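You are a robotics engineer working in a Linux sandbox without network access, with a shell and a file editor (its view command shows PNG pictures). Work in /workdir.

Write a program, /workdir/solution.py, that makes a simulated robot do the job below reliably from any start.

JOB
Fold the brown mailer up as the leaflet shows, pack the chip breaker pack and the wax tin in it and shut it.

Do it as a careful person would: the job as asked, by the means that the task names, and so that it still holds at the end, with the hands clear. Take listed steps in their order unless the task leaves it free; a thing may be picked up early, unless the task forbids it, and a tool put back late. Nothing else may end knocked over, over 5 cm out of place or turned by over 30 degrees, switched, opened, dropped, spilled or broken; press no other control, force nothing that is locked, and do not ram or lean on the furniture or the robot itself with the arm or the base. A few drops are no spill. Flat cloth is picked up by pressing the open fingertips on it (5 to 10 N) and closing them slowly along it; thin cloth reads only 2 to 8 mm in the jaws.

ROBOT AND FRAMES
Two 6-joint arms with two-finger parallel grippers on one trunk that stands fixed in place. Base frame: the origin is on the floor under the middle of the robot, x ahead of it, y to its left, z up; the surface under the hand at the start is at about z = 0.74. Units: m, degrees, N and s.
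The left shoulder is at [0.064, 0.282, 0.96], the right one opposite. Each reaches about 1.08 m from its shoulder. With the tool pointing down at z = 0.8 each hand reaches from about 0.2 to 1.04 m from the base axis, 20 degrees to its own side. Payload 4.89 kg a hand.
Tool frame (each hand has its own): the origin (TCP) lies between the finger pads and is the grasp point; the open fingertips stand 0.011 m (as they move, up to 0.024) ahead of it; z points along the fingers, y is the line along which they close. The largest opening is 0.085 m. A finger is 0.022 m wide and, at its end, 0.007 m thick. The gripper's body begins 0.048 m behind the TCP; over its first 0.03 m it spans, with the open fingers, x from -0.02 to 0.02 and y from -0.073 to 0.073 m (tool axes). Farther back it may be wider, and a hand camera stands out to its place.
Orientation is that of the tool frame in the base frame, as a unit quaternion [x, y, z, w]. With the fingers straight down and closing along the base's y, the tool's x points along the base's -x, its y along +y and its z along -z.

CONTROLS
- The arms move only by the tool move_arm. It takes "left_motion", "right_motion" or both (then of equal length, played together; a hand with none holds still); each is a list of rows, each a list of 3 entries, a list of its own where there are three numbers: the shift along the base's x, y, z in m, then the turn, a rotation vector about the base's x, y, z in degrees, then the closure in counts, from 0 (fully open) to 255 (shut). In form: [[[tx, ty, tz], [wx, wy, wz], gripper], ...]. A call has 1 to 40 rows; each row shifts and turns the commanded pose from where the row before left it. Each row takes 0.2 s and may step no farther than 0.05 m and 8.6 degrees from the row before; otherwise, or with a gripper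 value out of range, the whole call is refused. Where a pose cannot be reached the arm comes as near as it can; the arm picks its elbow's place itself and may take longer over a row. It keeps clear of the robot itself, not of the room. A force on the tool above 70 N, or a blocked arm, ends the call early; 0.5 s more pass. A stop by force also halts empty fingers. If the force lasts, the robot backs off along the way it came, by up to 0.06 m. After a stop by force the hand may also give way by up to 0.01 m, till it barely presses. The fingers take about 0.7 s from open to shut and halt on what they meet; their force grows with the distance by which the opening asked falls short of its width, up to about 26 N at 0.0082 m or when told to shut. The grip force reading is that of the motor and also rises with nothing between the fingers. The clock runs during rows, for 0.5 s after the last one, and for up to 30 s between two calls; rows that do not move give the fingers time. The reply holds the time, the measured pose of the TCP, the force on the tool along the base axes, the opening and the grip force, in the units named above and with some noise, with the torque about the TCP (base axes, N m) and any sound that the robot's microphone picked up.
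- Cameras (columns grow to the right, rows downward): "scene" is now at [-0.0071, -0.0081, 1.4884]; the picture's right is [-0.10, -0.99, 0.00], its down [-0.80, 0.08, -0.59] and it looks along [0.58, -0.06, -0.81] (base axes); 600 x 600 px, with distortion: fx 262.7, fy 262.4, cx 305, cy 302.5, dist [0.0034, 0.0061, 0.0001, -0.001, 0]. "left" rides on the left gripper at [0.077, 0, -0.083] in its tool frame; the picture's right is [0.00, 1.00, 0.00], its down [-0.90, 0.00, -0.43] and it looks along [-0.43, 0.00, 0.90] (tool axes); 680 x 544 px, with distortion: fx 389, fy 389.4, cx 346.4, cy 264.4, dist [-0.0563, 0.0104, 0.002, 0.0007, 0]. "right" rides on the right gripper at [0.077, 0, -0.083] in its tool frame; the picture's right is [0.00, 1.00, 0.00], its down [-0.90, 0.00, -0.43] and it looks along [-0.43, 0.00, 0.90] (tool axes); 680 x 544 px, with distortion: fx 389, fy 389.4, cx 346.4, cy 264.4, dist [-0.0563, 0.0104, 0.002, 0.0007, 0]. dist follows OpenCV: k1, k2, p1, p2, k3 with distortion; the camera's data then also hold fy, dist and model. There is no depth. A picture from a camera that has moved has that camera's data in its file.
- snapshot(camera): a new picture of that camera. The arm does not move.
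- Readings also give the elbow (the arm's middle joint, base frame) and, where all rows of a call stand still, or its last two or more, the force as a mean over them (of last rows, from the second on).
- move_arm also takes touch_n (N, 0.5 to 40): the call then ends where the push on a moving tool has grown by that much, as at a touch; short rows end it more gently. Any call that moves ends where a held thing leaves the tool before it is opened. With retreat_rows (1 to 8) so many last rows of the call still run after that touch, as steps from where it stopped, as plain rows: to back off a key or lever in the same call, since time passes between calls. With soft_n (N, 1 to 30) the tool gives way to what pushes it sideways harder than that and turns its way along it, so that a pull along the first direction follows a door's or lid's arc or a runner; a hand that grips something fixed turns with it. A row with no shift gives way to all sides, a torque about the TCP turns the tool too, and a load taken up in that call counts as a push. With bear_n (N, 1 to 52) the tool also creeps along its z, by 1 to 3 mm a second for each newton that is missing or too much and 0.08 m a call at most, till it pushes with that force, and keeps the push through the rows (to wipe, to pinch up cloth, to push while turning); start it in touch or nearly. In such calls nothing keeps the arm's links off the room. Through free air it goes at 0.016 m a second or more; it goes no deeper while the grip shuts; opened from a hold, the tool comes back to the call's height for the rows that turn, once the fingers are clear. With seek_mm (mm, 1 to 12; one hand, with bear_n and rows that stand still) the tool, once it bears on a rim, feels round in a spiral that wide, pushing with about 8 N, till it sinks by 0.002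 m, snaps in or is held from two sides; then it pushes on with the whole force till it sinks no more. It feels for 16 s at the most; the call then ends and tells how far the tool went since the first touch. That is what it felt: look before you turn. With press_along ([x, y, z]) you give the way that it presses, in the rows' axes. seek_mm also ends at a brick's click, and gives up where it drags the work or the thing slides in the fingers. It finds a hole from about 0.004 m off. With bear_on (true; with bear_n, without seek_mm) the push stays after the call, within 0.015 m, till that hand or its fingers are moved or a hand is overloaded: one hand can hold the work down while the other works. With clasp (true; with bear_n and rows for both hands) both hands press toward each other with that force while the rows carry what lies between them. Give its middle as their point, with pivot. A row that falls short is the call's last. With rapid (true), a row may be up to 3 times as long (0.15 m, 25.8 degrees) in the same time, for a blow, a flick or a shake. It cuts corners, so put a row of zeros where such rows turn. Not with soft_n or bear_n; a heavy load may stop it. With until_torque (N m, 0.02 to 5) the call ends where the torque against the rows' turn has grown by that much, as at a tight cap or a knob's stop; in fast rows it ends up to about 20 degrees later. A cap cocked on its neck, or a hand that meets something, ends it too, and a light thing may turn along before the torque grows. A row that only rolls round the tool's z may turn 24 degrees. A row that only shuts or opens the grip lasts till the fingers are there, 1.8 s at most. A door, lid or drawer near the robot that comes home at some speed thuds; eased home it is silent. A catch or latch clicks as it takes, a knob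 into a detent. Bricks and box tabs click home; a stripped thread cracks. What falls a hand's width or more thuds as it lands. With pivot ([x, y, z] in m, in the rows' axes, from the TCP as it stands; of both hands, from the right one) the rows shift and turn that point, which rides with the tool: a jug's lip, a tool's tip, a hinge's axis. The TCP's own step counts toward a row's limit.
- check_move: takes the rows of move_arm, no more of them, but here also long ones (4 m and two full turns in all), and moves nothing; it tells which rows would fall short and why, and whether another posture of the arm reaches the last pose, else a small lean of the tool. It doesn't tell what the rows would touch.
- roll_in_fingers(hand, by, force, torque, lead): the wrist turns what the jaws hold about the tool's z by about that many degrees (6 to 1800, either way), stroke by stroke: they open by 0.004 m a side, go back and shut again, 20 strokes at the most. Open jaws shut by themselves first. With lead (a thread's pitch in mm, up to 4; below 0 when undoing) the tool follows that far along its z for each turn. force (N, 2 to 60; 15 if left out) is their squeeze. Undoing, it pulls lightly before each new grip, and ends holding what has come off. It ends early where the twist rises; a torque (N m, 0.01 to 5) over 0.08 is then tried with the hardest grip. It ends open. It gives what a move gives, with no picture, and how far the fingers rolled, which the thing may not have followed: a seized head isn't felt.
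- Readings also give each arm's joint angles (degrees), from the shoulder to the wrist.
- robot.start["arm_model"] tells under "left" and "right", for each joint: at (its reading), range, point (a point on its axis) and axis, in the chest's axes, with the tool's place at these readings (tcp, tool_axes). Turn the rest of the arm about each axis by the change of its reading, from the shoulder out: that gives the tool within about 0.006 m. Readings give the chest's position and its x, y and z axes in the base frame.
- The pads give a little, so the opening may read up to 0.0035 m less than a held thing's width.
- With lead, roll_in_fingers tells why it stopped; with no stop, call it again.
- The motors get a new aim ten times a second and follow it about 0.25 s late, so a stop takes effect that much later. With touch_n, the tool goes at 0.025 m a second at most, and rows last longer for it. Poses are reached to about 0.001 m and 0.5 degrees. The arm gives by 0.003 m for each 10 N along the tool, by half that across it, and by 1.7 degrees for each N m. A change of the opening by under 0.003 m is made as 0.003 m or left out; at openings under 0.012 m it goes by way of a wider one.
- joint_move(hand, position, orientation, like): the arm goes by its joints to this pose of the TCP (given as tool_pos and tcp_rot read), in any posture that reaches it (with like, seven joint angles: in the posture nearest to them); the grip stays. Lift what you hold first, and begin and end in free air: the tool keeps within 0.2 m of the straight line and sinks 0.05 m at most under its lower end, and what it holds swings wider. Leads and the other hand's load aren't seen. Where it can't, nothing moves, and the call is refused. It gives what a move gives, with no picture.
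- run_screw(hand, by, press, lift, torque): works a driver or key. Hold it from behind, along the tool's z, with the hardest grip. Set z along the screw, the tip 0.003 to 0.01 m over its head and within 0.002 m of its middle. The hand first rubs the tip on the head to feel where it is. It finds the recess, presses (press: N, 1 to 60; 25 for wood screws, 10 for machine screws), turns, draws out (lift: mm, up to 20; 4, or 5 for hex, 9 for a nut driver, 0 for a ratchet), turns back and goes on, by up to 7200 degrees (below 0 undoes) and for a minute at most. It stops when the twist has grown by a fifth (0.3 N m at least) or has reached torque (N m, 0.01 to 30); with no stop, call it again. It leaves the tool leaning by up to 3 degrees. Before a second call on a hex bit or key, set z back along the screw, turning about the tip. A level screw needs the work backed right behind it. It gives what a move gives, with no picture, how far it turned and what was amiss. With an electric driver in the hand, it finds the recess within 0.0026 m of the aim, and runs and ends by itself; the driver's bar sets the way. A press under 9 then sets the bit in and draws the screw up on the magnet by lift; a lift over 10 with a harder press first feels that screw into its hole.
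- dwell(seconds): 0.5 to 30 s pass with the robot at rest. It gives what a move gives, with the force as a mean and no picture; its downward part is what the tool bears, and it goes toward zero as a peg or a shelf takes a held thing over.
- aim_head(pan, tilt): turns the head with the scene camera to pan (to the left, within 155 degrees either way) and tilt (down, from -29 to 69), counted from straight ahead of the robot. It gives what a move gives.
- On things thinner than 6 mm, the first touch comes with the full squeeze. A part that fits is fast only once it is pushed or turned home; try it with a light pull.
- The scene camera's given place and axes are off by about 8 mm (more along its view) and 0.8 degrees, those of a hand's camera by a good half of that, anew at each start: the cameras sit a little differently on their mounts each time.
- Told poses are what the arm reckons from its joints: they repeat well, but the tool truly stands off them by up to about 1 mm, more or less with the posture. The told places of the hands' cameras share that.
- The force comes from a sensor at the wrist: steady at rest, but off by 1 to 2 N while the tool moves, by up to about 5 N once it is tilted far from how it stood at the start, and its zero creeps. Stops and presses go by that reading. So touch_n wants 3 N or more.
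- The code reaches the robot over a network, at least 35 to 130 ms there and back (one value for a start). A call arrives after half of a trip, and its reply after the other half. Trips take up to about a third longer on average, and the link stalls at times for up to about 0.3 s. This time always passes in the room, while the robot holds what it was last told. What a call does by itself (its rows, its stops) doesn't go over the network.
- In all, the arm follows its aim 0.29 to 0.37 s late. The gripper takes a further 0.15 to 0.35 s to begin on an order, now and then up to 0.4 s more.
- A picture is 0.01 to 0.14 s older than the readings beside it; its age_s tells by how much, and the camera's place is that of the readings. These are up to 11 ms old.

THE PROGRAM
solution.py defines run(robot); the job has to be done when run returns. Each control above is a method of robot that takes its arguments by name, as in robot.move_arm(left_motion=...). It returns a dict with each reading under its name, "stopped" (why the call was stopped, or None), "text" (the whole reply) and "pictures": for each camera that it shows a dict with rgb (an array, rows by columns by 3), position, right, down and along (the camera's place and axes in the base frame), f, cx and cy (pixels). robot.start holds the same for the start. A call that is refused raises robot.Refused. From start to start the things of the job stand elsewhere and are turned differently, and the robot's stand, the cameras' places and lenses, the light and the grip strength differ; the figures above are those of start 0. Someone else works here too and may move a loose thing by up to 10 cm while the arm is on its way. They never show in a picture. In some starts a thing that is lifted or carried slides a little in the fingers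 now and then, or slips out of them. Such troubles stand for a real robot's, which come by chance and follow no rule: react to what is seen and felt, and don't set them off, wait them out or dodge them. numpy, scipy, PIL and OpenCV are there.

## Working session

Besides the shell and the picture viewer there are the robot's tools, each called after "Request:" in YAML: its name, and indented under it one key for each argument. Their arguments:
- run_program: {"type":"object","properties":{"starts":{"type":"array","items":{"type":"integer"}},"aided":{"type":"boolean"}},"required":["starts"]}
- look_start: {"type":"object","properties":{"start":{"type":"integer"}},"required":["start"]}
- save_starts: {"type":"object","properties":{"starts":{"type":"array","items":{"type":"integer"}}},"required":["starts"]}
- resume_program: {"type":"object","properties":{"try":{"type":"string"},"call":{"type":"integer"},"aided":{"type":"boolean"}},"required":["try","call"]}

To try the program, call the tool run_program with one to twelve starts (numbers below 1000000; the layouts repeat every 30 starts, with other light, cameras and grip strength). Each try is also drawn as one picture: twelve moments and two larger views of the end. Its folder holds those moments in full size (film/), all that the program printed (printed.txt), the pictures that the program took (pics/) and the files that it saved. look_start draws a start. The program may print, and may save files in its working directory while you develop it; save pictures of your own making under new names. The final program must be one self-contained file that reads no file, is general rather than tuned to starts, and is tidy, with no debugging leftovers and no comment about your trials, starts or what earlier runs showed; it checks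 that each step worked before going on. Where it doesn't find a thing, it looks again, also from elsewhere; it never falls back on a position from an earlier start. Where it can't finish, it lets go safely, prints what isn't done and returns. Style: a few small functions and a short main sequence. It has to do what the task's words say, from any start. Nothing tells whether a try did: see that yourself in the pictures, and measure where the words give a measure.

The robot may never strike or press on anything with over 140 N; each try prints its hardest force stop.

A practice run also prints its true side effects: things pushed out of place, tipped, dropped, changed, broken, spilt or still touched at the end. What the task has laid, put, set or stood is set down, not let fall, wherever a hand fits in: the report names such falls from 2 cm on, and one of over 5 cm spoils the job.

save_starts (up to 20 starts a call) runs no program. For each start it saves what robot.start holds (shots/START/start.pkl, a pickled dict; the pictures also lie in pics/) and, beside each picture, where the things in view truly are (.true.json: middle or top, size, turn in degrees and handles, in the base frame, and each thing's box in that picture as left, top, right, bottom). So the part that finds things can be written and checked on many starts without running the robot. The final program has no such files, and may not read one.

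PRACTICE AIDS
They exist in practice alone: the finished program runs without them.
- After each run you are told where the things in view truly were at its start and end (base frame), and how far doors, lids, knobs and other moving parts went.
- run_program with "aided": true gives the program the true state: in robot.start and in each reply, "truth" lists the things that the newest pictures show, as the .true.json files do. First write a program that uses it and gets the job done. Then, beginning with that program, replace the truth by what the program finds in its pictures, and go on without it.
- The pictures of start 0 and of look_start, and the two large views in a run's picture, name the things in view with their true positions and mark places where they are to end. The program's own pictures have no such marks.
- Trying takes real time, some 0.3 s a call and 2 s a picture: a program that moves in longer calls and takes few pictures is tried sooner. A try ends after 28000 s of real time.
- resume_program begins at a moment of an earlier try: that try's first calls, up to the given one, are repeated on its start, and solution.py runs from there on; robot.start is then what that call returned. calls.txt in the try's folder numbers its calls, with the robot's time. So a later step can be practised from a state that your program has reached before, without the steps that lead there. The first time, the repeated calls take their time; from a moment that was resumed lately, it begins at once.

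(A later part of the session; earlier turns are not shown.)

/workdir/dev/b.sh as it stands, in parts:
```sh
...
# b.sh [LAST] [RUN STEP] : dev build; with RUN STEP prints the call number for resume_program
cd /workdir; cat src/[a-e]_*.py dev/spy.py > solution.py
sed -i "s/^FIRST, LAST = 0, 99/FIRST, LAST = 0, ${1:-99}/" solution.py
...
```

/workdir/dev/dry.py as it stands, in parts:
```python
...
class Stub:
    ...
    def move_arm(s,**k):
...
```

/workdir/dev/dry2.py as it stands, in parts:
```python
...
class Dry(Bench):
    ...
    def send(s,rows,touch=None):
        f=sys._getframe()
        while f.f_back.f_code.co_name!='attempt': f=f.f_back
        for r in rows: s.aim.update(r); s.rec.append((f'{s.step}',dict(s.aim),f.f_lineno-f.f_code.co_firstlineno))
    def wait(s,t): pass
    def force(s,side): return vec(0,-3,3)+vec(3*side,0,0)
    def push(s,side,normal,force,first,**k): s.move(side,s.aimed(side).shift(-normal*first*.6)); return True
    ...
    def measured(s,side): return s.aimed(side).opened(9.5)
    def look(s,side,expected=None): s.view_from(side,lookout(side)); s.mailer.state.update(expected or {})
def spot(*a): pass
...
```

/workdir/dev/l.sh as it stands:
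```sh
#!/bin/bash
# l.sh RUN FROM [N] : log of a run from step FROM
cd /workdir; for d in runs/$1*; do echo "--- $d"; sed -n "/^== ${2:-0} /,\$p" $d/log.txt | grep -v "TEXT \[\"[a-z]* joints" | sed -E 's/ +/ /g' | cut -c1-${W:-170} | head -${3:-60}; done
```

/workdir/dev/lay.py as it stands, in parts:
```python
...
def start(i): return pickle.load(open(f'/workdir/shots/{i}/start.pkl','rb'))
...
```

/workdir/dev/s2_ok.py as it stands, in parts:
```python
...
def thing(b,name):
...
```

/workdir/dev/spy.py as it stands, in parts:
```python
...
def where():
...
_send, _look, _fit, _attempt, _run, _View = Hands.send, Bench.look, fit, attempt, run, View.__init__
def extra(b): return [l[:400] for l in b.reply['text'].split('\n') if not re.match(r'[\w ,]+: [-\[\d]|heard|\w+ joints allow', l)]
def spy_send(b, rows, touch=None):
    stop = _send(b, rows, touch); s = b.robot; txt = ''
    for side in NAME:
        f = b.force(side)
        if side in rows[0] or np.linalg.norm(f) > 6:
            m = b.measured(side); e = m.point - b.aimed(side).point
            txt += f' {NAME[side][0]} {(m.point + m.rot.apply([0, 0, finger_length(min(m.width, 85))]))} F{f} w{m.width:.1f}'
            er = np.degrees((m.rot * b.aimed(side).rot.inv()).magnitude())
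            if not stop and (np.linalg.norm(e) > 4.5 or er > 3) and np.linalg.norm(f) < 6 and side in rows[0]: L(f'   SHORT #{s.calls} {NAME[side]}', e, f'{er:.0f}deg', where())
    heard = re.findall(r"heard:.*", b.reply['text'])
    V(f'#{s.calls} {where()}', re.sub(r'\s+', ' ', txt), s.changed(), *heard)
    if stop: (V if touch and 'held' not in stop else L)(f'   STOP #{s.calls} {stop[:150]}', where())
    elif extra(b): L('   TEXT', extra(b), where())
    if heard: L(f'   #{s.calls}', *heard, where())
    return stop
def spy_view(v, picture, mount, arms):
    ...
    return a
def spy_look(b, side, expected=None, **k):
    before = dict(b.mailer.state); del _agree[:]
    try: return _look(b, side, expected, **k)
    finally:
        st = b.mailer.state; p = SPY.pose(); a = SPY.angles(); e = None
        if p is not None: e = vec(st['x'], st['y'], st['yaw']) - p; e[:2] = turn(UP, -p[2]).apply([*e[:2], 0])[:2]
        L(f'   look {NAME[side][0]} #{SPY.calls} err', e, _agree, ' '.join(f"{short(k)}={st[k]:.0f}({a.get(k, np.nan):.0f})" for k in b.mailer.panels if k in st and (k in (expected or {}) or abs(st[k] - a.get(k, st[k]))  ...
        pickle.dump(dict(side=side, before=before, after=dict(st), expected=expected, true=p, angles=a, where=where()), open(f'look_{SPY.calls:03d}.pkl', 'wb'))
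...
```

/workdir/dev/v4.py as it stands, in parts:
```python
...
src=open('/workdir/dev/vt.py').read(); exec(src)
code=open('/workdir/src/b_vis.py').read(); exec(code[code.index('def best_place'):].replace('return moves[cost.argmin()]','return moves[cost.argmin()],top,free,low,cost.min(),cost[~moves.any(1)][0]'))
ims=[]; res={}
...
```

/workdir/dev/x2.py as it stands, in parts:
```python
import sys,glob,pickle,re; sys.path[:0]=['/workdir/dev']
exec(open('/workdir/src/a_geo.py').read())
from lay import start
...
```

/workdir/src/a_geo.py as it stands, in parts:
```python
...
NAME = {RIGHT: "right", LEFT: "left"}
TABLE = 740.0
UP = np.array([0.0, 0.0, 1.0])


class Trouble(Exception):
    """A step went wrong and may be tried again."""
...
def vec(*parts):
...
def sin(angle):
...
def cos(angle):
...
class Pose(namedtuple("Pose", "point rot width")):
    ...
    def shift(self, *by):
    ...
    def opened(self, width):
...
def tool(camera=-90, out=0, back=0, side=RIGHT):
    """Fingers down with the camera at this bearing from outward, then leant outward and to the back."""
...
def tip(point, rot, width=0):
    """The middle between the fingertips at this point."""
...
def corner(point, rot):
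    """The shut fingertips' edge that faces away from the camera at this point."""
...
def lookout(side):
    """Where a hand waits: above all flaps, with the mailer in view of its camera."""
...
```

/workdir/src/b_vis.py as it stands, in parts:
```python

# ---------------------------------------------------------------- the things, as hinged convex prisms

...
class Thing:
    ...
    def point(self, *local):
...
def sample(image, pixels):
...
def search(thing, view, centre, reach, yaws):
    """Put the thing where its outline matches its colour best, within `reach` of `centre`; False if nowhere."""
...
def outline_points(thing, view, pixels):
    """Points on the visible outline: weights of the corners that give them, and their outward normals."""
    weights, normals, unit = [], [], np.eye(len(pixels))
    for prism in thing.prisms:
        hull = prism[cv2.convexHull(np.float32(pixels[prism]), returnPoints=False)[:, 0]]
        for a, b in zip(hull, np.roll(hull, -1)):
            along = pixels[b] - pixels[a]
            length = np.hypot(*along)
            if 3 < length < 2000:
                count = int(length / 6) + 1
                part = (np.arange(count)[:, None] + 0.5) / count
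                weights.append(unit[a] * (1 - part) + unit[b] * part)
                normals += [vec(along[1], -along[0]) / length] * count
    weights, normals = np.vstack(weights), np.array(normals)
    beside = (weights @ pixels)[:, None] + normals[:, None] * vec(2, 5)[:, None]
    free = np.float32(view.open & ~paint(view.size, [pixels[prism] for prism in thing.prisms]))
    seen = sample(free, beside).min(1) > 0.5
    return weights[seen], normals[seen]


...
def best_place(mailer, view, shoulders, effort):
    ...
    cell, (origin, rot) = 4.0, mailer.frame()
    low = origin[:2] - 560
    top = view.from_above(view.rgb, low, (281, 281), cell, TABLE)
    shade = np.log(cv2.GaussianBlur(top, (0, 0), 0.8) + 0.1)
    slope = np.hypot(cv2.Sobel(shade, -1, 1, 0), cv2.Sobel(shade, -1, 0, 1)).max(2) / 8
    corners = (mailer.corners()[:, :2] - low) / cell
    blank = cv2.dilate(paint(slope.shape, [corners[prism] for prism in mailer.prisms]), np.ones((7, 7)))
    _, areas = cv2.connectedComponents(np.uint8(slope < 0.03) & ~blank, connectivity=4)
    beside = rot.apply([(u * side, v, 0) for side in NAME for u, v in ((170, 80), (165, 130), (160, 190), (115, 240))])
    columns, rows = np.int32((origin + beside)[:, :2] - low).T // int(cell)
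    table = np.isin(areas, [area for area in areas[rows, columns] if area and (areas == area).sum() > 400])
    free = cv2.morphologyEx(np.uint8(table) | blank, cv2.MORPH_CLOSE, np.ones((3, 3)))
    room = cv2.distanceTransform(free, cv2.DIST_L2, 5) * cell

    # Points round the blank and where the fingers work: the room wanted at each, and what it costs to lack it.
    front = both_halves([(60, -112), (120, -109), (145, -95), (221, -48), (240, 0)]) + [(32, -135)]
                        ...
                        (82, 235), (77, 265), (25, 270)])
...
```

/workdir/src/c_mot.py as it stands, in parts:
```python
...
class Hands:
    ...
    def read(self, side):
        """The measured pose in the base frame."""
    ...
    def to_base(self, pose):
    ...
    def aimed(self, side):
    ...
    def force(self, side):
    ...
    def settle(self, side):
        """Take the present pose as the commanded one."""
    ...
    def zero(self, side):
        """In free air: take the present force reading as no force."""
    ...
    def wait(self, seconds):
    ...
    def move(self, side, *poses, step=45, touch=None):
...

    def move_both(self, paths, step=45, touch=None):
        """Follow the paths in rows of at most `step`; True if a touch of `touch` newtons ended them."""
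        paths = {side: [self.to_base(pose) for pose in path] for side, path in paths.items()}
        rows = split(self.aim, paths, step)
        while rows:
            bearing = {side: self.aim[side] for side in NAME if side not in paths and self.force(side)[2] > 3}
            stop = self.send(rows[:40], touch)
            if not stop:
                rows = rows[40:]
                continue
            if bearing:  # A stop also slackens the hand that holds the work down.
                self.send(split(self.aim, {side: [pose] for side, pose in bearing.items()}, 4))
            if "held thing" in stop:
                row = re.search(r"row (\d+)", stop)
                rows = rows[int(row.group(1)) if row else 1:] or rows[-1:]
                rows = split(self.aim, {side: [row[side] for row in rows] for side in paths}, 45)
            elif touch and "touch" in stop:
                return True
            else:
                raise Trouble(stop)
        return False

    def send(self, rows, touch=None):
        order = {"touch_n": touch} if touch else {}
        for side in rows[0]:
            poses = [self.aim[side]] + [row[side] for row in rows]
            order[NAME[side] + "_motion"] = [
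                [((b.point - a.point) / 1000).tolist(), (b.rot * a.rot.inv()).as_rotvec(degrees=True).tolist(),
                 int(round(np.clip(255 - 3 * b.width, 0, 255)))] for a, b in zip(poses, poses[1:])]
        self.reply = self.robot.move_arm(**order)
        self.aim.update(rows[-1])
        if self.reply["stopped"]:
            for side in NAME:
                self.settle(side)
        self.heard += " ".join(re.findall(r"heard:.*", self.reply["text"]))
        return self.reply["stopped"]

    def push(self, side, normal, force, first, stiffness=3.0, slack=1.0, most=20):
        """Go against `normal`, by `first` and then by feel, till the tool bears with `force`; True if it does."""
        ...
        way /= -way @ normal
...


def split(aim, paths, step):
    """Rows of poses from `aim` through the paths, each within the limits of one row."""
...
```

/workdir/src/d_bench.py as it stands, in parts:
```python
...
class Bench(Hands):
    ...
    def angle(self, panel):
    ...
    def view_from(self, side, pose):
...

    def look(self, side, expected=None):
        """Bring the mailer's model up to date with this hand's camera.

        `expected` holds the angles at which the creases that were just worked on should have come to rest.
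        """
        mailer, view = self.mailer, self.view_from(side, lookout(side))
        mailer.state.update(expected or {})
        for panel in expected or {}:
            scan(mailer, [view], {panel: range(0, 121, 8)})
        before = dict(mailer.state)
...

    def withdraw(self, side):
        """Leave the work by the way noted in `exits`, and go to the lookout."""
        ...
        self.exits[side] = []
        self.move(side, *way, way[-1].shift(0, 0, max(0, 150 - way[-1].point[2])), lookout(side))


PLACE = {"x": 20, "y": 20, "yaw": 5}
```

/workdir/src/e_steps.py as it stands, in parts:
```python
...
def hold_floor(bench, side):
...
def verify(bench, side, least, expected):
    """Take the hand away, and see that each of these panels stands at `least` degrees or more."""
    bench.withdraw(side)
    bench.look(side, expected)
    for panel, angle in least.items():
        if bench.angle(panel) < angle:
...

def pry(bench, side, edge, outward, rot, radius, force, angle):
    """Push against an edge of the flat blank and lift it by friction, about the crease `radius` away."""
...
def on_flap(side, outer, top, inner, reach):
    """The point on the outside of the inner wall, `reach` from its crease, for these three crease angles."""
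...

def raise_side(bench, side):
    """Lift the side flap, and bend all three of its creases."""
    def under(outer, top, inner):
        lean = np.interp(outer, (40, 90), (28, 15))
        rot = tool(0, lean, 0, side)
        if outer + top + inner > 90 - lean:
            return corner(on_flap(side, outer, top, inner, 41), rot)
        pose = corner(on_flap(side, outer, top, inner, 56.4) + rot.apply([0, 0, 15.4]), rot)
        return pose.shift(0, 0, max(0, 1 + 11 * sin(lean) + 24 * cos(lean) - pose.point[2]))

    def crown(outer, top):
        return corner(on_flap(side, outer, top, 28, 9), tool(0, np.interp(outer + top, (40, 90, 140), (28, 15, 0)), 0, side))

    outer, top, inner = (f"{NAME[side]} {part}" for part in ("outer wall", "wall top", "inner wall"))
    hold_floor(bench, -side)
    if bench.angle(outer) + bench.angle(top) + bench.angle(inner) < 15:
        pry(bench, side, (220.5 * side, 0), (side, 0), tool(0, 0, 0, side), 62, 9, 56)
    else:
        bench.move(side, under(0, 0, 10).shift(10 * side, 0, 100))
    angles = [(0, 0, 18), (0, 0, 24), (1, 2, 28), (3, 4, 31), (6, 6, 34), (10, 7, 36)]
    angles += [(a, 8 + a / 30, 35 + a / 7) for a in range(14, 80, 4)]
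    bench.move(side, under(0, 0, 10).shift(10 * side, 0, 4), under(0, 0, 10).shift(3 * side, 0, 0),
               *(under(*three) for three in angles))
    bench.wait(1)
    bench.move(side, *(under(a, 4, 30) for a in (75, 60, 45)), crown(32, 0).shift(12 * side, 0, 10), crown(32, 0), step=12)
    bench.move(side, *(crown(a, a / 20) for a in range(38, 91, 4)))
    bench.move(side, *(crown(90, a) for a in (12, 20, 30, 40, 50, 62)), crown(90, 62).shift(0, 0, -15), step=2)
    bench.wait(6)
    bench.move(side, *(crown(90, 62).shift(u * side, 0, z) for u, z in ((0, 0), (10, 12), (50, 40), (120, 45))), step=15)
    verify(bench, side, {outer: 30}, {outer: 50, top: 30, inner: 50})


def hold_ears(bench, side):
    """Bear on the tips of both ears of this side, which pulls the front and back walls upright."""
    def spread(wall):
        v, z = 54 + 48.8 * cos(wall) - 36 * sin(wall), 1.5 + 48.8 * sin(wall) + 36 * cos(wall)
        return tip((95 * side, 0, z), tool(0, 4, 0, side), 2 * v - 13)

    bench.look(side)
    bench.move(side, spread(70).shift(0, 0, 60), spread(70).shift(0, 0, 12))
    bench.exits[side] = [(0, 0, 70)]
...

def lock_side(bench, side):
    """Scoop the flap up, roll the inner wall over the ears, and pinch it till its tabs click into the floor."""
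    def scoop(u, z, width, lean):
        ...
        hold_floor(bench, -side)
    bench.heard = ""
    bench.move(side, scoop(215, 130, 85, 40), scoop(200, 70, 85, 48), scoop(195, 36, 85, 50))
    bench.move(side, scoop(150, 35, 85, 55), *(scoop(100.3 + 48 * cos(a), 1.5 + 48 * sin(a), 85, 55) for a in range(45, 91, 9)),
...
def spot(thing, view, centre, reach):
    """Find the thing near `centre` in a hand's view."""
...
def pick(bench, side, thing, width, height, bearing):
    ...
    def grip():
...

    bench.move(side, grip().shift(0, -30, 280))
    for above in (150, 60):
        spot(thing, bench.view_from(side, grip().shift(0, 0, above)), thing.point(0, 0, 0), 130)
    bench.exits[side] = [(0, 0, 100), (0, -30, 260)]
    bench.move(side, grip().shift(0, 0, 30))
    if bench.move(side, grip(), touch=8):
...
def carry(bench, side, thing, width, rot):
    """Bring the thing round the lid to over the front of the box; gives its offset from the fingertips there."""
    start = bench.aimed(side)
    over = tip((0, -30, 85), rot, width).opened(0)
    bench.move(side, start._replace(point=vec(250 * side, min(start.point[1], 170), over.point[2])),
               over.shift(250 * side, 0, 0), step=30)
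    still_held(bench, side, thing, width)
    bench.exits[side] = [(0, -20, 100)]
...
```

```bash
cd /workdir; grep -h -i "held thing\|left the tool" runs/*/log.txt runs/*/calls.txt | cut -c1-260 | sort | uniq | head -8; grep -h "out of reach" runs/*/log.txt | cut -c1-330 | head -5; grep -h "STOP" runs/04*/log.txt runs/04*/vlog.txt runs/039*/vlog.txt | cut -c1-200 | head; ls runs/042_start0 | grep -v "view_\|look_\|state_"; sed -n 1,12p runs/042_start0/calls.txt | cut -c1-200
```

```text
   (held thing left, row 4 )
#110 open l at [-95.9  -0.3  88.5] err [-0.5 -0.3  0.6] F [0.  0.2 0.4] op 29.5 t=1.02 stopped in row 7 (left hand): the held thing left the tool;  
#118 roll130 l at [-77.7  -0.3  33.6] err [ 0.7 -0.3  2.5] F [-0.2  0.   0.2] op 42.4 t=0.28 stopped in row 16 (left hand): the held thing left the tool; 
   TEXT ['left hand out of reach, approached as far as the arm can: row 7 (row 7: joint 3 at its end (1 is at the shoulder); short by 0.034 m and 3.0 degrees)', "left joints allow a turn about the tool's z of: [150.0, -200.0]"] pack_breakers:968>pick:917
   TEXT ["right hand out of reach, approached as far as the arm can: row 9 (row 9: the arm would meet the robot's body; short by 0.006 m and 0.0 degrees)", "right joints allow a turn about the tool's z of: [200.0, -150.0]"] fold_ears:794
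   TEXT ["right hand out of reach, approached as far as the arm can: row 1 (row 1: the arm would meet the robot's body; short by 0.023 m and 6.0 degrees)", "right joints allow a turn about the tool's z of: [190.0, -150.0]"] fold_ears:791
   STOP #73 stopped in row 2 (right hand): the force on the tool passed its limit at 70 N (the readings are from after the stop); the commanded pose is now the me raise_front_wall:734>pry:693>push:520
   STOP #84 stopped in row 2 (right hand): the force on the tool passed its limit at 70 N (the readings are from after the stop); the commanded pose is now the me raise_front_wall:734>pry:693>push:520
   STOP #95 stopped in row 2 (right hand): the force on the tool passed its limit at 70 N (the readings are from after the stop); the commanded pose is now the me raise_front_wall:734>pry:693>push:520
   STOP #96 stopped in row 1 (right hand): the force on the tool passed its limit at 70 N (the readings are from after the stop); the commanded pose is now the me raise_front_wall:734>pry:693>push:520
calls.txt
film
film.png
log.txt
pics
printed.txt
solution.py
vlog.txt
1 2.9 s move_arm
2 3.0 s snapshot
3 6.8 s move_arm
4 8.8 s move_arm
5 10.1 s move_arm
6 11.0 s move_arm
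7 13.2 s move_arm
8 14.5 s move_arm
9 15.4 s move_arm
10 16.7 s move_arm
11 18.1 s move_arm
12 21.0 s move_arm
```

```bash
cd /workdir; W=200 dev/l.sh 042_start0 0 75; python3 dev/lay.py | cut -c1-200
```

```text
--- runs/042_start0
== 0 make_room () #0 t=0
 fit #2 at [ 558.4 -5. -102.9] err [7.4 3.3 0.1] agree 0.83
 fit #13 at [ 551.3 -14.1 -102.9] err [7.6 3. 0.2] agree 0.80
== 1 calibrate () #15 t=26
 fit #24 at [ 546.4 -29.3 -102.8] err [ 2.7 -12.3 0.4] agree 0.15
 fit #24 at [ 542.7 -17.9 -102.8] err [-1. -0.9 0.3] agree 0.94 [-5.9 6.8 1.7 -0. 0.6 0.1]
 fit #24 at [ 539.6 -18.5 -103.9] err [-4.1 -1.5 -0.7] agree 0.22
 fit #24 at [ 543. -16.9 -103.4] err [-0.7 0.1 -0.3] agree 0.82 [-3. -1. -4.3 -0.2 0.3 -0.2]
== 2 break_back_crease () #26 t=40
 look r #33 err [ 1.3 -0.6 0.1] [0.84] 
== 3 raise_front_wall () #45 t=78
 look r #52 err [ 1. -0.6 0.1] [0.88] 
 look r #68 err [ 1.5 -0.5 0.2] [0.88] frowal=78(78)
== 4 raise_back_wall () #70 t=134
 look r #77 err [ 0.8 -0.3 0.2] [0.97] 
 look r #84 err [ 1.1 -0.6 0.3] [0.97] bacwal=46(44)
== 5 set_back_wall () #86 t=172
 look r #92 err [ 0.8 -0.8 0.5] [0.91] 
 look r #99 err [ 1.1 -1. 0.2] [0.92] bacwal=77(78)
== 6 fold_ears (1,) #101 t=208
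 look r #107 err [ 0.5 -0.3 0.3] [0.93] 
 look r #118 err [ 0.9 -1.3 0.3] [0.98] Rfroear=92(93) Rbacear=92(91)
== 7 fold_ears (-1,) #120 t=266
 look l #127 err [ 0.3 -1.1 -0.3] [0.85] 
 look l #138 err [ 0.1 -1.1 -0.3] [0.85] Lfroear=92(93) Lbacear=92(92)
== 8 raise_side (-1,) #140 t=325
 look l #146 err [ 0.2 -1. -0.2] [0.84] 
 look l #164 err [ 0.2 -0.4 -0.3] [0.9] Loutwal=53(53) Lwaltop=29(34) Linnwal=49(28)
== 9 lock_side (-1,) #166 t=393
 look r #168 err [ 0.7 -1.3 -0. ] [0.9] Lwaltop=23(34) Linnwal=44(28)
 look l #172 err [ 0.9 -0.7 -0.3] [0.94] frowal=121(90) bacwal=84(86) Lwaltop=20(34) Linnwal=42(28)
 #177 heard: click, click lock_side:882
 look l #186 err [-0.1 -1. -0.1] [0.93] frowal=120(91) Loutwal=89(90) Lwaltop=92(88) Linnwal=87(92)
== 10 raise_side (1,) #188 t=475
 look r #194 err [0.1 0.2 0.1] [0.97] 
 look r #211 err [-0.2 -0.1 -0.2] [0.96] Routwal=50(50) Rwaltop=25(56) Rinnwal=50(29)
== 11 lock_side (1,) #213 t=543
 look r #219 err [-0.1 0.2 -0. ] [0.94] Rwaltop=23(56) Rinnwal=51(29)
 #224 heard: click, click lock_side:882
 look r #233 err [0.1 0.5 0.1] [0.98] Routwal=90(90) Rwaltop=92(92) Rinnwal=87(88)
== 12 pack_breakers () #235 t=587
 fit chip breaker pack #237 err [4.8 1. ] -1 z 8 agree 0.75
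 look r #239 err [0.4 0.2 0.1] [0.99] 
 look l #245 err [ 0.1 -0.7 -0.2] [0.97] 
 SHORT #246 left [ 4.3 -33.7 -2.4] 3deg pack_breakers:968>pick:917
 TEXT ['left hand out of reach, approached as far as the arm can: row 7 (row 7: joint 3 at its end (1 is at the shoulder); short by 0.034 m and 3.0 degrees)', "left joints allow a turn about the tool'
 SHORT #247 left [ 4.1 -34.7 -1.5] 3deg pack_breakers:968>pick:919>view_from:569
 fit chip breaker pack #248 err [-0.3 -1.7] -0 z 8 agree 0.97
 SHORT #249 left [ 4.4 -34.1 -1.4] 3deg pack_breakers:968>pick:919>view_from:569
!! pack_breakers: the chip breaker pack is not where it should be
 SHORT #251 left [ 4.7 -34.4 -2.2] 3deg withdraw:611
 SHORT #253 left [ 4.9 -33.8 -2.5] 3deg pack_breakers:960>side_of:955>find:576
 fit chip breaker pack #254 err [ 5.8 -0.4] -1 z 8 agree 0.81
 look r #256 err [ 0.3 -0. 0.2] [0.98] 
 SHORT #261 left [ 4.3 -33.9 -2.1] 3deg pack_breakers:967>hold:668>look:591>view_from:569
 look l #262 err [ 0.1 0.2 -0.3] [0.9] 
 SHORT #263 left [ 3.7 -34.7 -2.5] 3deg pack_breakers:968>pick:917
 SHORT #264 left [ 4. -34. -2.2] 3deg pack_breakers:968>pick:919>view_from:569
 fit chip breaker pack #265 err [-0.4 -1.8] -0 z 8 agree 0.97
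 SHORT #266 left [ 4.4 -33.7 -2.3] 3deg pack_breakers:968>pick:919>view_from:569
!! pack_breakers: the chip breaker pack is not where it should be
 SHORT #268 left [ 4.2 -34.1 -2.3] 3deg withdraw:611
 SHORT #270 left [ 3.9 -34.7 -3.3] 4deg pack_breakers:960>side_of:955>find:576
 fit chip breaker pack #271 err [ 7.2 -0.9] -1 z 8 agree 0.75
 look r #273 err [0.4 0.1 0.3] [0.98] 
 SHORT #278 left [ 4.4 -34.5 -3.3] 3deg pack_breakers:967>hold:668>look:591>view_from:569
 look l #279 err [ 0.3 -0.1 -0.3] [0.9] 
 SHORT #280 left [ 4.9 -35.2 -2.3] 3deg pack_breakers:968>pick:917
 SHORT #281 left [ 4.6 -34. -3. ] 3deg pack_breakers:968>pick:919>view_from:569
 fit chip breaker pack #282 err [-0.5 -1.6] -0 z 8 agree 0.96
 SHORT #283 left [ 3.6 -34.1 -2.9] 3deg pack_breakers:968>pick:919>view_from:569
!! pack_breakers: the chip breaker pack is not where it should be
 SHORT #285 left [ 4.4 -34.7 -2.9] 3deg withdraw:611
 SHORT #287 left [ 4.5 -33.8 -3.6] 3deg pack_breakers:960>side_of:955>find:576
 fit chip breaker pack #288 err [4.5 0.4] -1 z 8 agree 0.81
0 [ 0.551 -0.008] -103.0 pack(-246,340)69 tin(200,118) leaflet(129,379)-31 twine(450,261) | L (-318,6) 1.0384 R (220,181) 1.0059 [-5.9, 54.0] 263
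1 [ 0.402 -0.019] -88.0 pack(-212,197)75 tin(197,226) leaflet(53,402)-1 twine(356,440) | L (-166,143) 0.9743 R (232,248) 1.0075 [-0.4, 55.2] 258
2 [ 0.395 -0.014] -65.0 pack(-174,283)-89 tin(287,55) twine(417,312) | L (-159,207) 1.0546 R (318,122) 1.0246 [-0.2, 58.2] 265
3 [ 0.436 -0.09 ] -101.0 pack(-369,28)35 tin(202,174) twine(136,453) leaflet(-218,344)8 | L (-261,53) 1.0091 R (226,315) 1.0099 [-0.6, 49.2] 315
4 [0.357 0.01 ] -108.0 pack(-327,51)47 tin(198,103) strip(-497,-52) leaflet(-83,371)25 | L (-366,160) 1.0089 R (83,223) 1.0728 [1.6, 57.5] 270
5 [0.315 0.067] -68.0 pack(-264,289)-41 tin(225,161) strip(-443,332) twine(440,350) | L (-219,325) 1.0341 R (241,158) 1.0026 [21.9, 60.4] 229
6 [0.466 0.053] -73.0 pack(-280,236)40 tin(309,-31) strip(-451,233) brace(-498,78) twine(427,328) | L (-252,123) 0.9808 R (324,123) 1.0248 [6.4, 45.6] 312
7 [ 0.371 -0.017] -100.0 pack(-321,28)36 tin(224,197) leaflet(-123,354)9 | L (-300,158) 1.0551 R (158,180) 1.0557 [5.6, 53.1] 287
8 [0.483 0.024] -96.0 pack(-281,175)85 tin(347,119) strip(-393,79) brace(-377,-74) | L (-174,24) 0.987 R (238,94) 1.0652 [-0.4, 56.8] 288
9 [0.559 0.063] -118.0 pack(-208,284)-16 tin(290,69) leaflet(82,386)-26 twine(371,361) | L (-203,-70) 1.0511 R (205,182) 0.9975 [-7.9, 48.9] 294
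10 [ 0.552 -0.039] -74.0 pack(-246,270)58 tin(302,129) | L (-205,40) 1.0516 R (267,49) 0.9843 [2.2, 46.9] 299
11 [ 0.325 -0.061] -123.0 pack(-327,-27)-38 tin(11,409) twine(-52,538) leaflet(-314,326)35 | L (-342,94) 1.0435 R (6,395) 0.9642 [-4.6, 58.3] 237
12 [0.365 0.076] -99.0 pack(-253,141)-19 tin(313,229) twine(255,536) leaflet(-20,432)11 strip(-447,68) | L (-219,87) 1.0806 R (243,357) 1.0301 [3.0, 50.7] 270
13 [0.396 0.09 ] -78.0 pack(-177,261)64 tin(334,59) strip(-469,221) brace(-414,35) | L (-305,289) 0.9763 R (237,104) 1.0697 [10.2, 48.4] 306
14 [ 0.402 -0.137] -59.0 pack(-333,310)-57 tin(246,111) twine(424,273) strip(-414,366) | L (-170,265) 0.9939 R (338,115) 1.0057 [0.0, 57.0] 224
15 [ 0.4   -0.005] -88.0 pack(-208,167)11 tin(348,-68) twine(368,392) strip(-409,67) leaflet(82,365)-5 | L (-188,134) 1.0758 R (421,274) 1.0339 [-7.0, 58.0] 223
16 [0.367 0.021] -93.0 pack(-209,156)14 tin(223,208) leaflet(87,374)-3 strip(-436,67) | L (-243,224) 1.0487 R (240,158) 1.051 [5.4, 59.0] 248
17 [ 0.317 -0.005] -109.0 pack(-350,108)-41 tin(232,198) twine(129,560) leaflet(-276,380)20 strip(-615,-55) | L (-464,256) 1.0024 R (203,480) 1.0204 [3.8, 60.1] 259
18 [0.344 0.088] -52.0 pack(-93,331)69 tin(298,-55) leaflet(265,314)-38 strip(-330,406) | L (-98,381) 0.9871 R (242,82) 0.9923 [12.2, 59.1] 281
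19 [ 0.459 -0.037] -75.0 pack(-314,182)-12 tin(282,146) leaflet(91,380)-22 | L (-214,255) 1.0804 R (253,73) 1.0318 [1.0, 54.3] 235
20 [ 0.343 -0.016] -102.0 pack(-381,49)77 tin(163,225) leaflet(-190,385)6 twine(191,513) strip(-485,9) | L (-314,267) 1.0063 R (175,393) 1.0066 [6.8, 60.9] 231
21 [0.471 0.057] -78.0 pack(-205,237)48 tin(432,36) strip(-457,193) leaflet(198,341)-17 | L (-234,234) 1.0438 R (275,117) 1.0806 [-1.8, 61.0] 288
22 [ 0.439 -0.073] -102.0 pack(-290,107)49 tin(169,285) | L (-195,73) 1.0599 R (222,117) 1.0352 [-2.7, 53.4] 305
23 [0.369 0.06 ] -78.0 pack(-152,287)-71 tin(424,178) strip(-492,254) twine(462,398) leaflet(142,430)-14 brace(-438,68) | L (-253,374) 0.9719 R (380,235) 1.0543 [0.8, 57.2] 237
24 [0.4   0.195] -57.0 pack(-42,335)9 tin(383,-31) strip(-283,311) | L (-96,236) 1.0037 R (267,16) 1.009 [17.2, 45.7] 252
25 [ 0.373 -0.03 ] -105.0 pack(-343,70)26 tin(215,258) strip(-455,12) twine(194,550) leaflet(-152,401)11 | L (-260,86) 1.0373 R (145,311) 1.0446 [6.2, 53.5] 255
26 [0.463 0.083] -87.0 pack(-239,175)25 tin(395,69) strip(-505,128) | L (-291,240) 1.01 R (292,42) 1.0448 [-0.2, 55.2] 236
27 [0.597 0.062] -108.0 pack(-180,254)51 tin(340,-72) leaflet(144,391)-31 twine(507,277) | L (-213,-99) 1.012 R (274,218) 0.9821 [-9.6, 46.4] 302
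28 [0.658 0.009] -98.0 pack(-194,149)-90 tin(227,-200) | L (-174,-161) 1.0542 R (225,-103) 1.0719 [-4.8, 51.2] 278
29 [ 0.437 -0.038] -77.0 pack(-216,203)28 tin(311,56) strip(-490,244) twine(467,372) | L (-264,302) 1.0713 R (360,61) 0.987 [0.2, 49.9] 226
```

```bash
cd /workdir; python3 - <<'E'
import re
def sub(f,a,b,n=1):
    s=open(f).read(); assert s.count(a)>=1,(f,a); open(f,'w').write(s.replace(a,b) if n==0 else s.replace(a,b,n))
f='src/c_mot.py'
s=open(f).read()
i=s.index('    def move_both('); j=s.index('    def push(')
s=s[:i]+'''    def move_both(self, paths, step=45, touch=None):
        """Follow the paths in rows of at most `step`; True if a touch of `touch` newtons ended them."""
        rows = split(self.aim, {side: [self.to_base(pose) for pose in path] for side, path in paths.items()}, step)
        while rows:
            bearing = {side: [self.aim[side]] for side in NAME if side not in paths and self.force(side)[2] > 3}
            done, stop = self.send(rows[:40], touch)
            if stop and bearing:  # A stop also slackens the hand that holds the work down.
                self.send(split(self.aim, bearing, 4))
            if stop and "held thing" not in stop:
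                if touch and "touch" in stop:
                    return True
                raise Trouble(stop)
            rows = rows[done:] or (rows[-1:] if stop else [])
            rows = rows and split(self.aim, {side: [row[side] for row in rows] for side in paths}, 45.1)
        return False

    def send(self, rows, touch=None):
        """Gives how many of the rows were played, and why the call was stopped, if it was."""
        order = {"touch_n": touch} if touch else {}
        for side in rows[0]:
            poses = [self.aim[side]] + [row[side] for row in rows]
            order[NAME[side] + "_motion"] = [
                [((b.point - a.point) / 1000).tolist(), (b.rot * a.rot.inv()).as_rotvec(degrees=True).tolist(),
                 int(round(np.clip(255 - 3 * b.width, 0, 255)))] for a, b in zip(poses, poses[1:])]
        self.reply = self.robot.move_arm(**order)
        stop, text = self.reply["stopped"], self.reply["text"]
        self.heard += " ".join(re.findall(r"heard:.*", text))
        last = re.search(r"row (\\d+)", stop or " ".join(re.findall(r"out of reach.*", text)))
        done = int(last.group(1)) if last else len(rows)
        self.aim.update(rows[done - 1])
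        for side, name in NAME.items():
            if stop or f"{name} hand out of reach" in text:
                self.settle(side)
        return done, stop

'''+s[j:]
open(f,'w').write(s)
sub('dev/spy.py','stop = _send(b, rows, touch); s = b.robot','done, stop = _send(b, rows, touch); s = b.robot')
sub('dev/spy.py',"""*heard, where())
    return stop""","""*heard, where())
    return done, stop""")
sub('dev/spy.py',r"""heard|\w+ joints allow', l)]""",r"""heard|\w+ joints allow', l) and 'joints allow' not in l]""")
sub('dev/dry2.py',"f.f_lineno-f.f_code.co_firstlineno))\n","f.f_lineno-f.f_code.co_firstlineno))\n        return len(rows),None\n")
sub('dev/dry2.py',"def look(s,side,expected=None): s.view_from(side,lookout(side)); s.mailer.state.update(expected or {})","def look(s,side,unsure=()): s.view_from(side,lookout(side))")
sub('dev/spy.py',"def spy_look(b, side, expected=None, **k):","def spy_look(b, side, expected=(), **k):")

f='src/d_bench.py'
sub(f,'''    def look(self, side, expected=None):
        """Bring the mailer's model up to date with this hand's camera.

        `expected` holds the angles at which the creases that were just worked on should have come to rest.
        """
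        mailer, view = self.mailer, self.view_from(side, lookout(side))
        mailer.state.update(expected or {})
        for panel in expected or {}:
''','''    def look(self, side, unsure=()):
        """Bring the mailer's model up to date with this hand's camera; the `unsure` panels may be at any angle."""
        mailer, view = self.mailer, self.view_from(side, lookout(side))
        for panel in unsure:
''')
sub(f,'''

PLACE = {"x": 20, "y": 20, "yaw": 5}
''','')
sub('src/a_geo.py','UP = np.array([0.0, 0.0, 1.0])\n','UP = np.array([0.0, 0.0, 1.0])\nPLACE = {"x": 20, "y": 20, "yaw": 5}  # How far off a thing may be that has only been found roughly.\n')

f='src/e_steps.py'
sub(f,'''    """Take the hand away, and see that each of these panels stands at `least` degrees or more."""
    bench.withdraw(side)
    bench.look(side, expected)
''','''    """Take the hand away, and see that panels stand at their `least` angle; `expected` is where they should rest."""
    bench.withdraw(side)
    bench.mailer.state.update(expected)
    bench.look(side, least)
''')
s=open(f).read()
i=s.index('def raise_side('); j=s.index('def lock_side(')
s=s[:i]+'''def raise_side(bench, side):
    """Lift the side flap, so that it stays half up."""
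    def under(outer, top, inner):
        lean = np.interp(outer, (40, 90), (28, 15))
        rot = tool(0, lean, 0, side)
        if outer + top + inner > 90 - lean:
            return corner(on_flap(side, outer, top, inner, 41), rot)
        pose = corner(on_flap(side, outer, top, inner, 56.4) + rot.apply([0, 0, 15.4]), rot)
        return pose.shift(0, 0, max(0, 1 + 11 * sin(lean) + 24 * cos(lean) - pose.point[2]))

    outer, top, inner = (f"{NAME[side]} {part}" for part in ("outer wall", "wall top", "inner wall"))
    hold_floor(bench, -side)
    if bench.angle(outer) + bench.angle(top) + bench.angle(inner) < 15:
        pry(bench, side, (220.5 * side, 0), (side, 0), tool(0, 0, 0, side), 62, 9, 56)
    else:
        bench.move(side, under(0, 0, 10).shift(10 * side, 0, 100))
    angles = [(0, 0, 18), (0, 0, 24), (1, 2, 28), (3, 4, 31), (6, 6, 34), (10, 7, 36)]
    angles += [(a, 8 + a / 30, 35 + a / 7) for a in range(14, 80, 4)]
    bench.move(side, under(0, 0, 10).shift(10 * side, 0, 4), under(0, 0, 10).shift(3 * side, 0, 0),
               *(under(*three) for three in angles))
    bench.wait(3)
    bench.move(side, *(under(a, 4, 30) for a in (75, 60, 45)), under(30, 4, 30).shift(30 * side, 0, 20), step=12)
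    verify(bench, side, {outer: 25}, {outer: 42, top: 2, inner: 26})


def hold_ears(bench, side):
    """Bear on the tips of both ears of this side, which pulls the front and back walls upright."""
    def spread(wall):
        v, z = 54 + 48.8 * cos(wall) - 36 * sin(wall), 1.5 + 48.8 * sin(wall) + 36 * cos(wall)
        return tip((95 * side, 0, z), tool(0, 4, 0, side), 2 * v - 13)

    bench.look(side)
    bench.move(side, spread(70).shift(0, 0, 60), *[spread(70).shift(0, 0, 12)] * 3)
    bench.exits[side] = [(0, 0, 70)]
    bench.zero(side)
    bench.move(side, spread(70).shift(0, 0, -2), *(spread(a).shift(0, 0, -4) for a in (*range(72, 91, 2), 90)), step=4)
    if not bench.push(side, UP, 15, 1, slack=2, most=10):
        raise Trouble("the ears give way")
    bench.mailer.state.update({"front wall": 89, "back wall": 89})
    bench.look(-side)


def crown(bench, side):
    """Stand the outer wall up, and flatten the narrow strip that is to be the wall's top."""
    def behind(outer, top):
        lean = np.interp(outer + top, (40, 90, 140), (28, 15, 0))
        return corner(on_flap(side, outer, top, 28, 9), tool(0, lean, 0, side))

    bench.move(side, *(behind(32, 0).shift(u * side, 0, z) for u, z in ((70, 90), (50, 10), (12, 0))))
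    bench.move(side, *(behind(a, a / 20) for a in range(34, 91, 4)))
    bench.move(side, *(behind(90, a) for a in (12, 20, 30, 40, 50, 62, 72)), behind(90, 72).shift(0, 0, -14), step=2)
    bench.wait(6)
    bench.move(side, *(behind(90, 72).shift(u * side, 0, z) for u, z in ((0, 0), (10, 12), (50, 40), (120, 55))), step=15)


'''+s[j:]
open(f,'w').write(s)
sub(f,'''    bench.heard = ""
    bench.move(side, scoop(215''','''    crown(bench, side)
    bench.move(side, scoop(215''')
sub(f,'''    bench.move(side, grip().shift(0, -30, 280))
    for above in (150, 60):
        spot(thing, bench.view_from(side, grip().shift(0, 0, above)), thing.point(0, 0, 0), 130)
    bench.exits[side] = [(0, 0, 100), (0, -30, 260)]
''','''    beside = vec(250 * side, min(grip().point[1], 170), 220)
    bench.move(side, grip()._replace(point=beside))
    for above in (150, 70):
        bench.exits[side] = [(0, 0, 50), beside - grip().point]
        spot(thing, bench.view_from(side, grip().shift(0, -above / 4, above)), thing.point(0, 0, 0), 130)
''')
E
sed -i 's/        self.heard = ""\n//' src/c_mot.py; dev/b.sh 99 042_start0 12; grep -n "heard" src/*.py
```

```text
/workdir/runs/042_start0 call 235 time 586.9
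ok
src/c_mot.py:11:        self.heard = ""
src/c_mot.py:77:        self.heard += " ".join(re.findall(r"heard:.*", text))
```

```bash
cd /workdir; cat > dev/ed.py <<'E'
def sub(f,a,b,n=1):
    f={'a':'src/a_geo.py','b':'src/b_vis.py','c':'src/c_mot.py','d':'src/d_bench.py','e':'src/e_steps.py'}.get(f,f)
    s=open(f).read(); assert s.count(a)>=1,(f,a); assert n==0 or s.count(a)==1,('many',f,a); open(f,'w').write(s.replace(a,b))
def between(f,a,b,new):
    f={'a':'src/a_geo.py','b':'src/b_vis.py','c':'src/c_mot.py','d':'src/d_bench.py','e':'src/e_steps.py'}.get(f,f)
    s=open(f).read(); i=s.index(a); j=s.index(b,i+1) if b else len(s); open(f,'w').write(s[:i]+new+s[j:])
E
python3 - <<'E'
exec(open('dev/ed.py').read())
sub('a','''# ---------------------------------------------------------------- the things''','''def beside(side, pose, height):
    """The pose moved out to where the way to the front of the box is clear of the raised lid."""
    return pose._replace(point=vec(250 * side, min(pose.point[1], 170), height))


# ---------------------------------------------------------------- the things''')
sub('b','    beside = (weights @ pixels)','    outside = (weights @ pixels)'); sub('b','sample(free, beside)','sample(free, outside)')
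sub('b','    beside = rot.apply([(u * side','    near = rot.apply([(u * side'); sub('b','(origin + beside)','(origin + near)')
sub('d','''        self.move(side, *way, way[-1].shift(0, 0, max(0, 150 - way[-1].point[2])), lookout(side))
''','''        way.append(way[-1].shift(0, 0, max(0, 150 - way[-1].point[2])))
        if way[-1].point[1] > 170:
            way.append(beside(side, way[-1], max(220, way[-1].point[2])))
        self.move(side, *way, lookout(side))
''')
sub('e','''    beside = vec(250 * side, min(grip().point[1], 170), 220)
    bench.move(side, grip()._replace(point=beside))
    for above in (150, 70):
        bench.exits[side] = [(0, 0, 50), beside - grip().point]
''','''    bench.move(side, beside(side, grip(), 220))
    for above in (150, 70):
''')
sub('e','''    start = bench.aimed(side)
    over = tip((0, -30, 85), rot, width).opened(0)
    bench.move(side, start._replace(point=vec(250 * side, min(start.point[1], 170), over.point[2])),
               over.shift(250 * side, 0, 0), step=30)
''','''    over = tip((0, -30, 85), rot, width).opened(0)
    bench.move(side, *(beside(side, pose, over.point[2]) for pose in (bench.aimed(side), over)), step=30)
''')
E
dev/b.sh 99 042_start0 12
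```

```text
/workdir/runs/042_start0 call 235 time 586.9
okTraceback (most recent call last):
  File "<stdin>", line 2, in <module>
  File "<string>", line 3, in sub
AssertionError: ('src/a_geo.py', '# ---------------------------------------------------------------- the things')
```

Request:
resume_program:
  try: "runs/042_start0"
  call: 235
  aided: true

```text
start 0: the program ran to its end; ended at 676 s after 60 calls; force stops 0; side effects: order tin is still touched; picture: runs/044_start0/film.png
truly, at the start (base frame, m): brown mailer middle [0.551, -0.008, 0.741], turned -103.0 degrees; chip breaker pack middle [0.938, 0.156, 0.748], turned -34.0 degrees; brown mailer inside top [0.555, -0.009, 0.743], turned -103.0 degrees; wax tin middle [0.621, -0.23, 0.748], turned 21.0 degrees; mailer leaflet middle [0.892, -0.22, 0.873], turned -134.0 degrees; brown mailer right lid wing middle [0.688, -0.152, 0.741], turned to 0.0 degrees (shut 90.0, open 0.0); brown mailer right back ear middle [0.604, -0.143, 0.741], turned to 0.0 degrees (shut 90.0, open 0.0); brown mailer right inner wall middle [0.507, -0.196, 0.741], turned to 0.0 degrees (shut 90.0, open 0.0); brown mailer left inner wall middle [0.595, 0.18, 0.741], turned to 0.0 degrees (shut 90.0, open 0.0); brown mailer right wall top middle [0.515, -0.165, 0.741], turned to 0.0 degrees (shut 90.0, open 0.0); brown mailer right outer wall middle [0.522, -0.133, 0.741], turned to -0.0 degrees (shut 90.0, open 0.0); ball of twine middle [0.704, -0.506, 0.775], turned -135.0 degrees; brown mailer left wall top middle [0.588, 0.148, 0.741], turned to 0.0 degrees (shut 90.0, open 0.0); brown mailer lid middle [0.712, -0.046, 0.741], turned to -0.0 degrees (shut 90.0, open 0.0); brown mailer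 tuck flap middle [0.788, -0.064, 0.741], turned to -0.0 degrees (shut 90.0, open 0.0); brown mailer left outer wall middle [0.58, 0.116, 0.741], turned to -0.0 degrees (shut 90.0, open 0.0)
truly, at the end (base frame, m): brown mailer middle [0.557, -0.025, 0.741], turned -103.0 degrees; chip breaker pack middle [0.555, -0.022, 0.751], turned -103.0 degrees; brown mailer inside top [0.561, -0.026, 0.743], turned -103.0 degrees; wax tin middle [0.518, -0.225, 1.027], turned 19.0 degrees; brown mailer right lid wing middle [0.587, -0.144, 0.853], turned to -0.8 degrees (shut 90.0, open 0.0); brown mailer left lid wing middle [0.637, 0.068, 0.853], turned to 0.1 degrees (shut 90.0, open 0.0); brown mailer tuck flap middle [0.614, -0.038, 0.931], turned to 0.9 degrees (shut 90.0, open 0.0); brown mailer right wall top middle [0.535, -0.117, 0.8], turned to 91.7 degrees (shut 90.0, open 0.0); brown mailer left wall top middle [0.579, 0.068, 0.801], turned to 87.4 degrees (shut 90.0, open 0.0); brown mailer lid middle [0.612, -0.038, 0.853], turned to -1.4 degrees (shut 90.0, open 0.0); brown mailer right outer wall middle [0.534, -0.121, 0.771], turned to 89.5 degrees (shut 90.0, open 0.0); brown mailer left outer wall middle [0.58, 0.071, 0.771], turned to 89.5 degrees (shut 90.0, open 0.0); brown mailer left inner wall middle [0.578, 0.064, 0.772], turned to 91.9 degrees (shut 90.0, open 0.0); brown mailer right inner wall middle [0.536, -0.114, 0.771], turned to 87.6 degrees (shut 90.0, open 0.0); brown mailer right back ear middle [0.565, -0.124, 0.77], turned to 89.5 degrees (shut 90.0, open 0.0); brown mailer left back ear middle [0.609, 0.061, 0.77], turned to 89.5 degrees (shut 90.0, open 0.0)
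truly, parts that move: brown mailer right lid wing turns from 90 (shut) to 0 (open) degrees: 0 at the start, -1 to 4.2 on the way, -0.8 at the end; brown mailer right back ear turns from 90 (shut) to 0 (open) degrees: 0 at the start, -1.2 to 153.6 on the way, 89.5 at the end; brown mailer right inner wall turns from 90 (shut) to 0 (open) degrees: 0 at the start, 0 to 116.8 on the way, 87.6 at the end; brown mailer left inner wall turns from 90 (shut) to 0 (open) degrees: 0 at the start, 0 to 114.7 on the way, 91.9 at the end; brown mailer right wall top turns from 90 (shut) to 0 (open) degrees: 0 at the start, 0 to 97.7 on the way, 91.7 at the end; brown mailer right outer wall turns from 90 (shut) to 0 (open) degrees: -0 at the start, -0.1 to 90.4 on the way, 89.5 at the end; brown mailer left wall top turns from 90 (shut) to 0 (open) degrees: 0 at the start, 0 to 97.4 on the way, 87.4 at the end; brown mailer lid turns from 90 (shut) to 0 (open) degrees: -0 at the start, -6.7 to 10.1 on the way, -1.4 at the end
pack_tin: stopped in row 1 (right hand): the force on the tool changed by as much as was asked; the commanded pose now lies on the row's line, as far along as the tool got
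Stopped: the wax tin is not to be seen. Not done: pack_tin, fold_wing, fold_wing, bend_tuck, shut_lid
```

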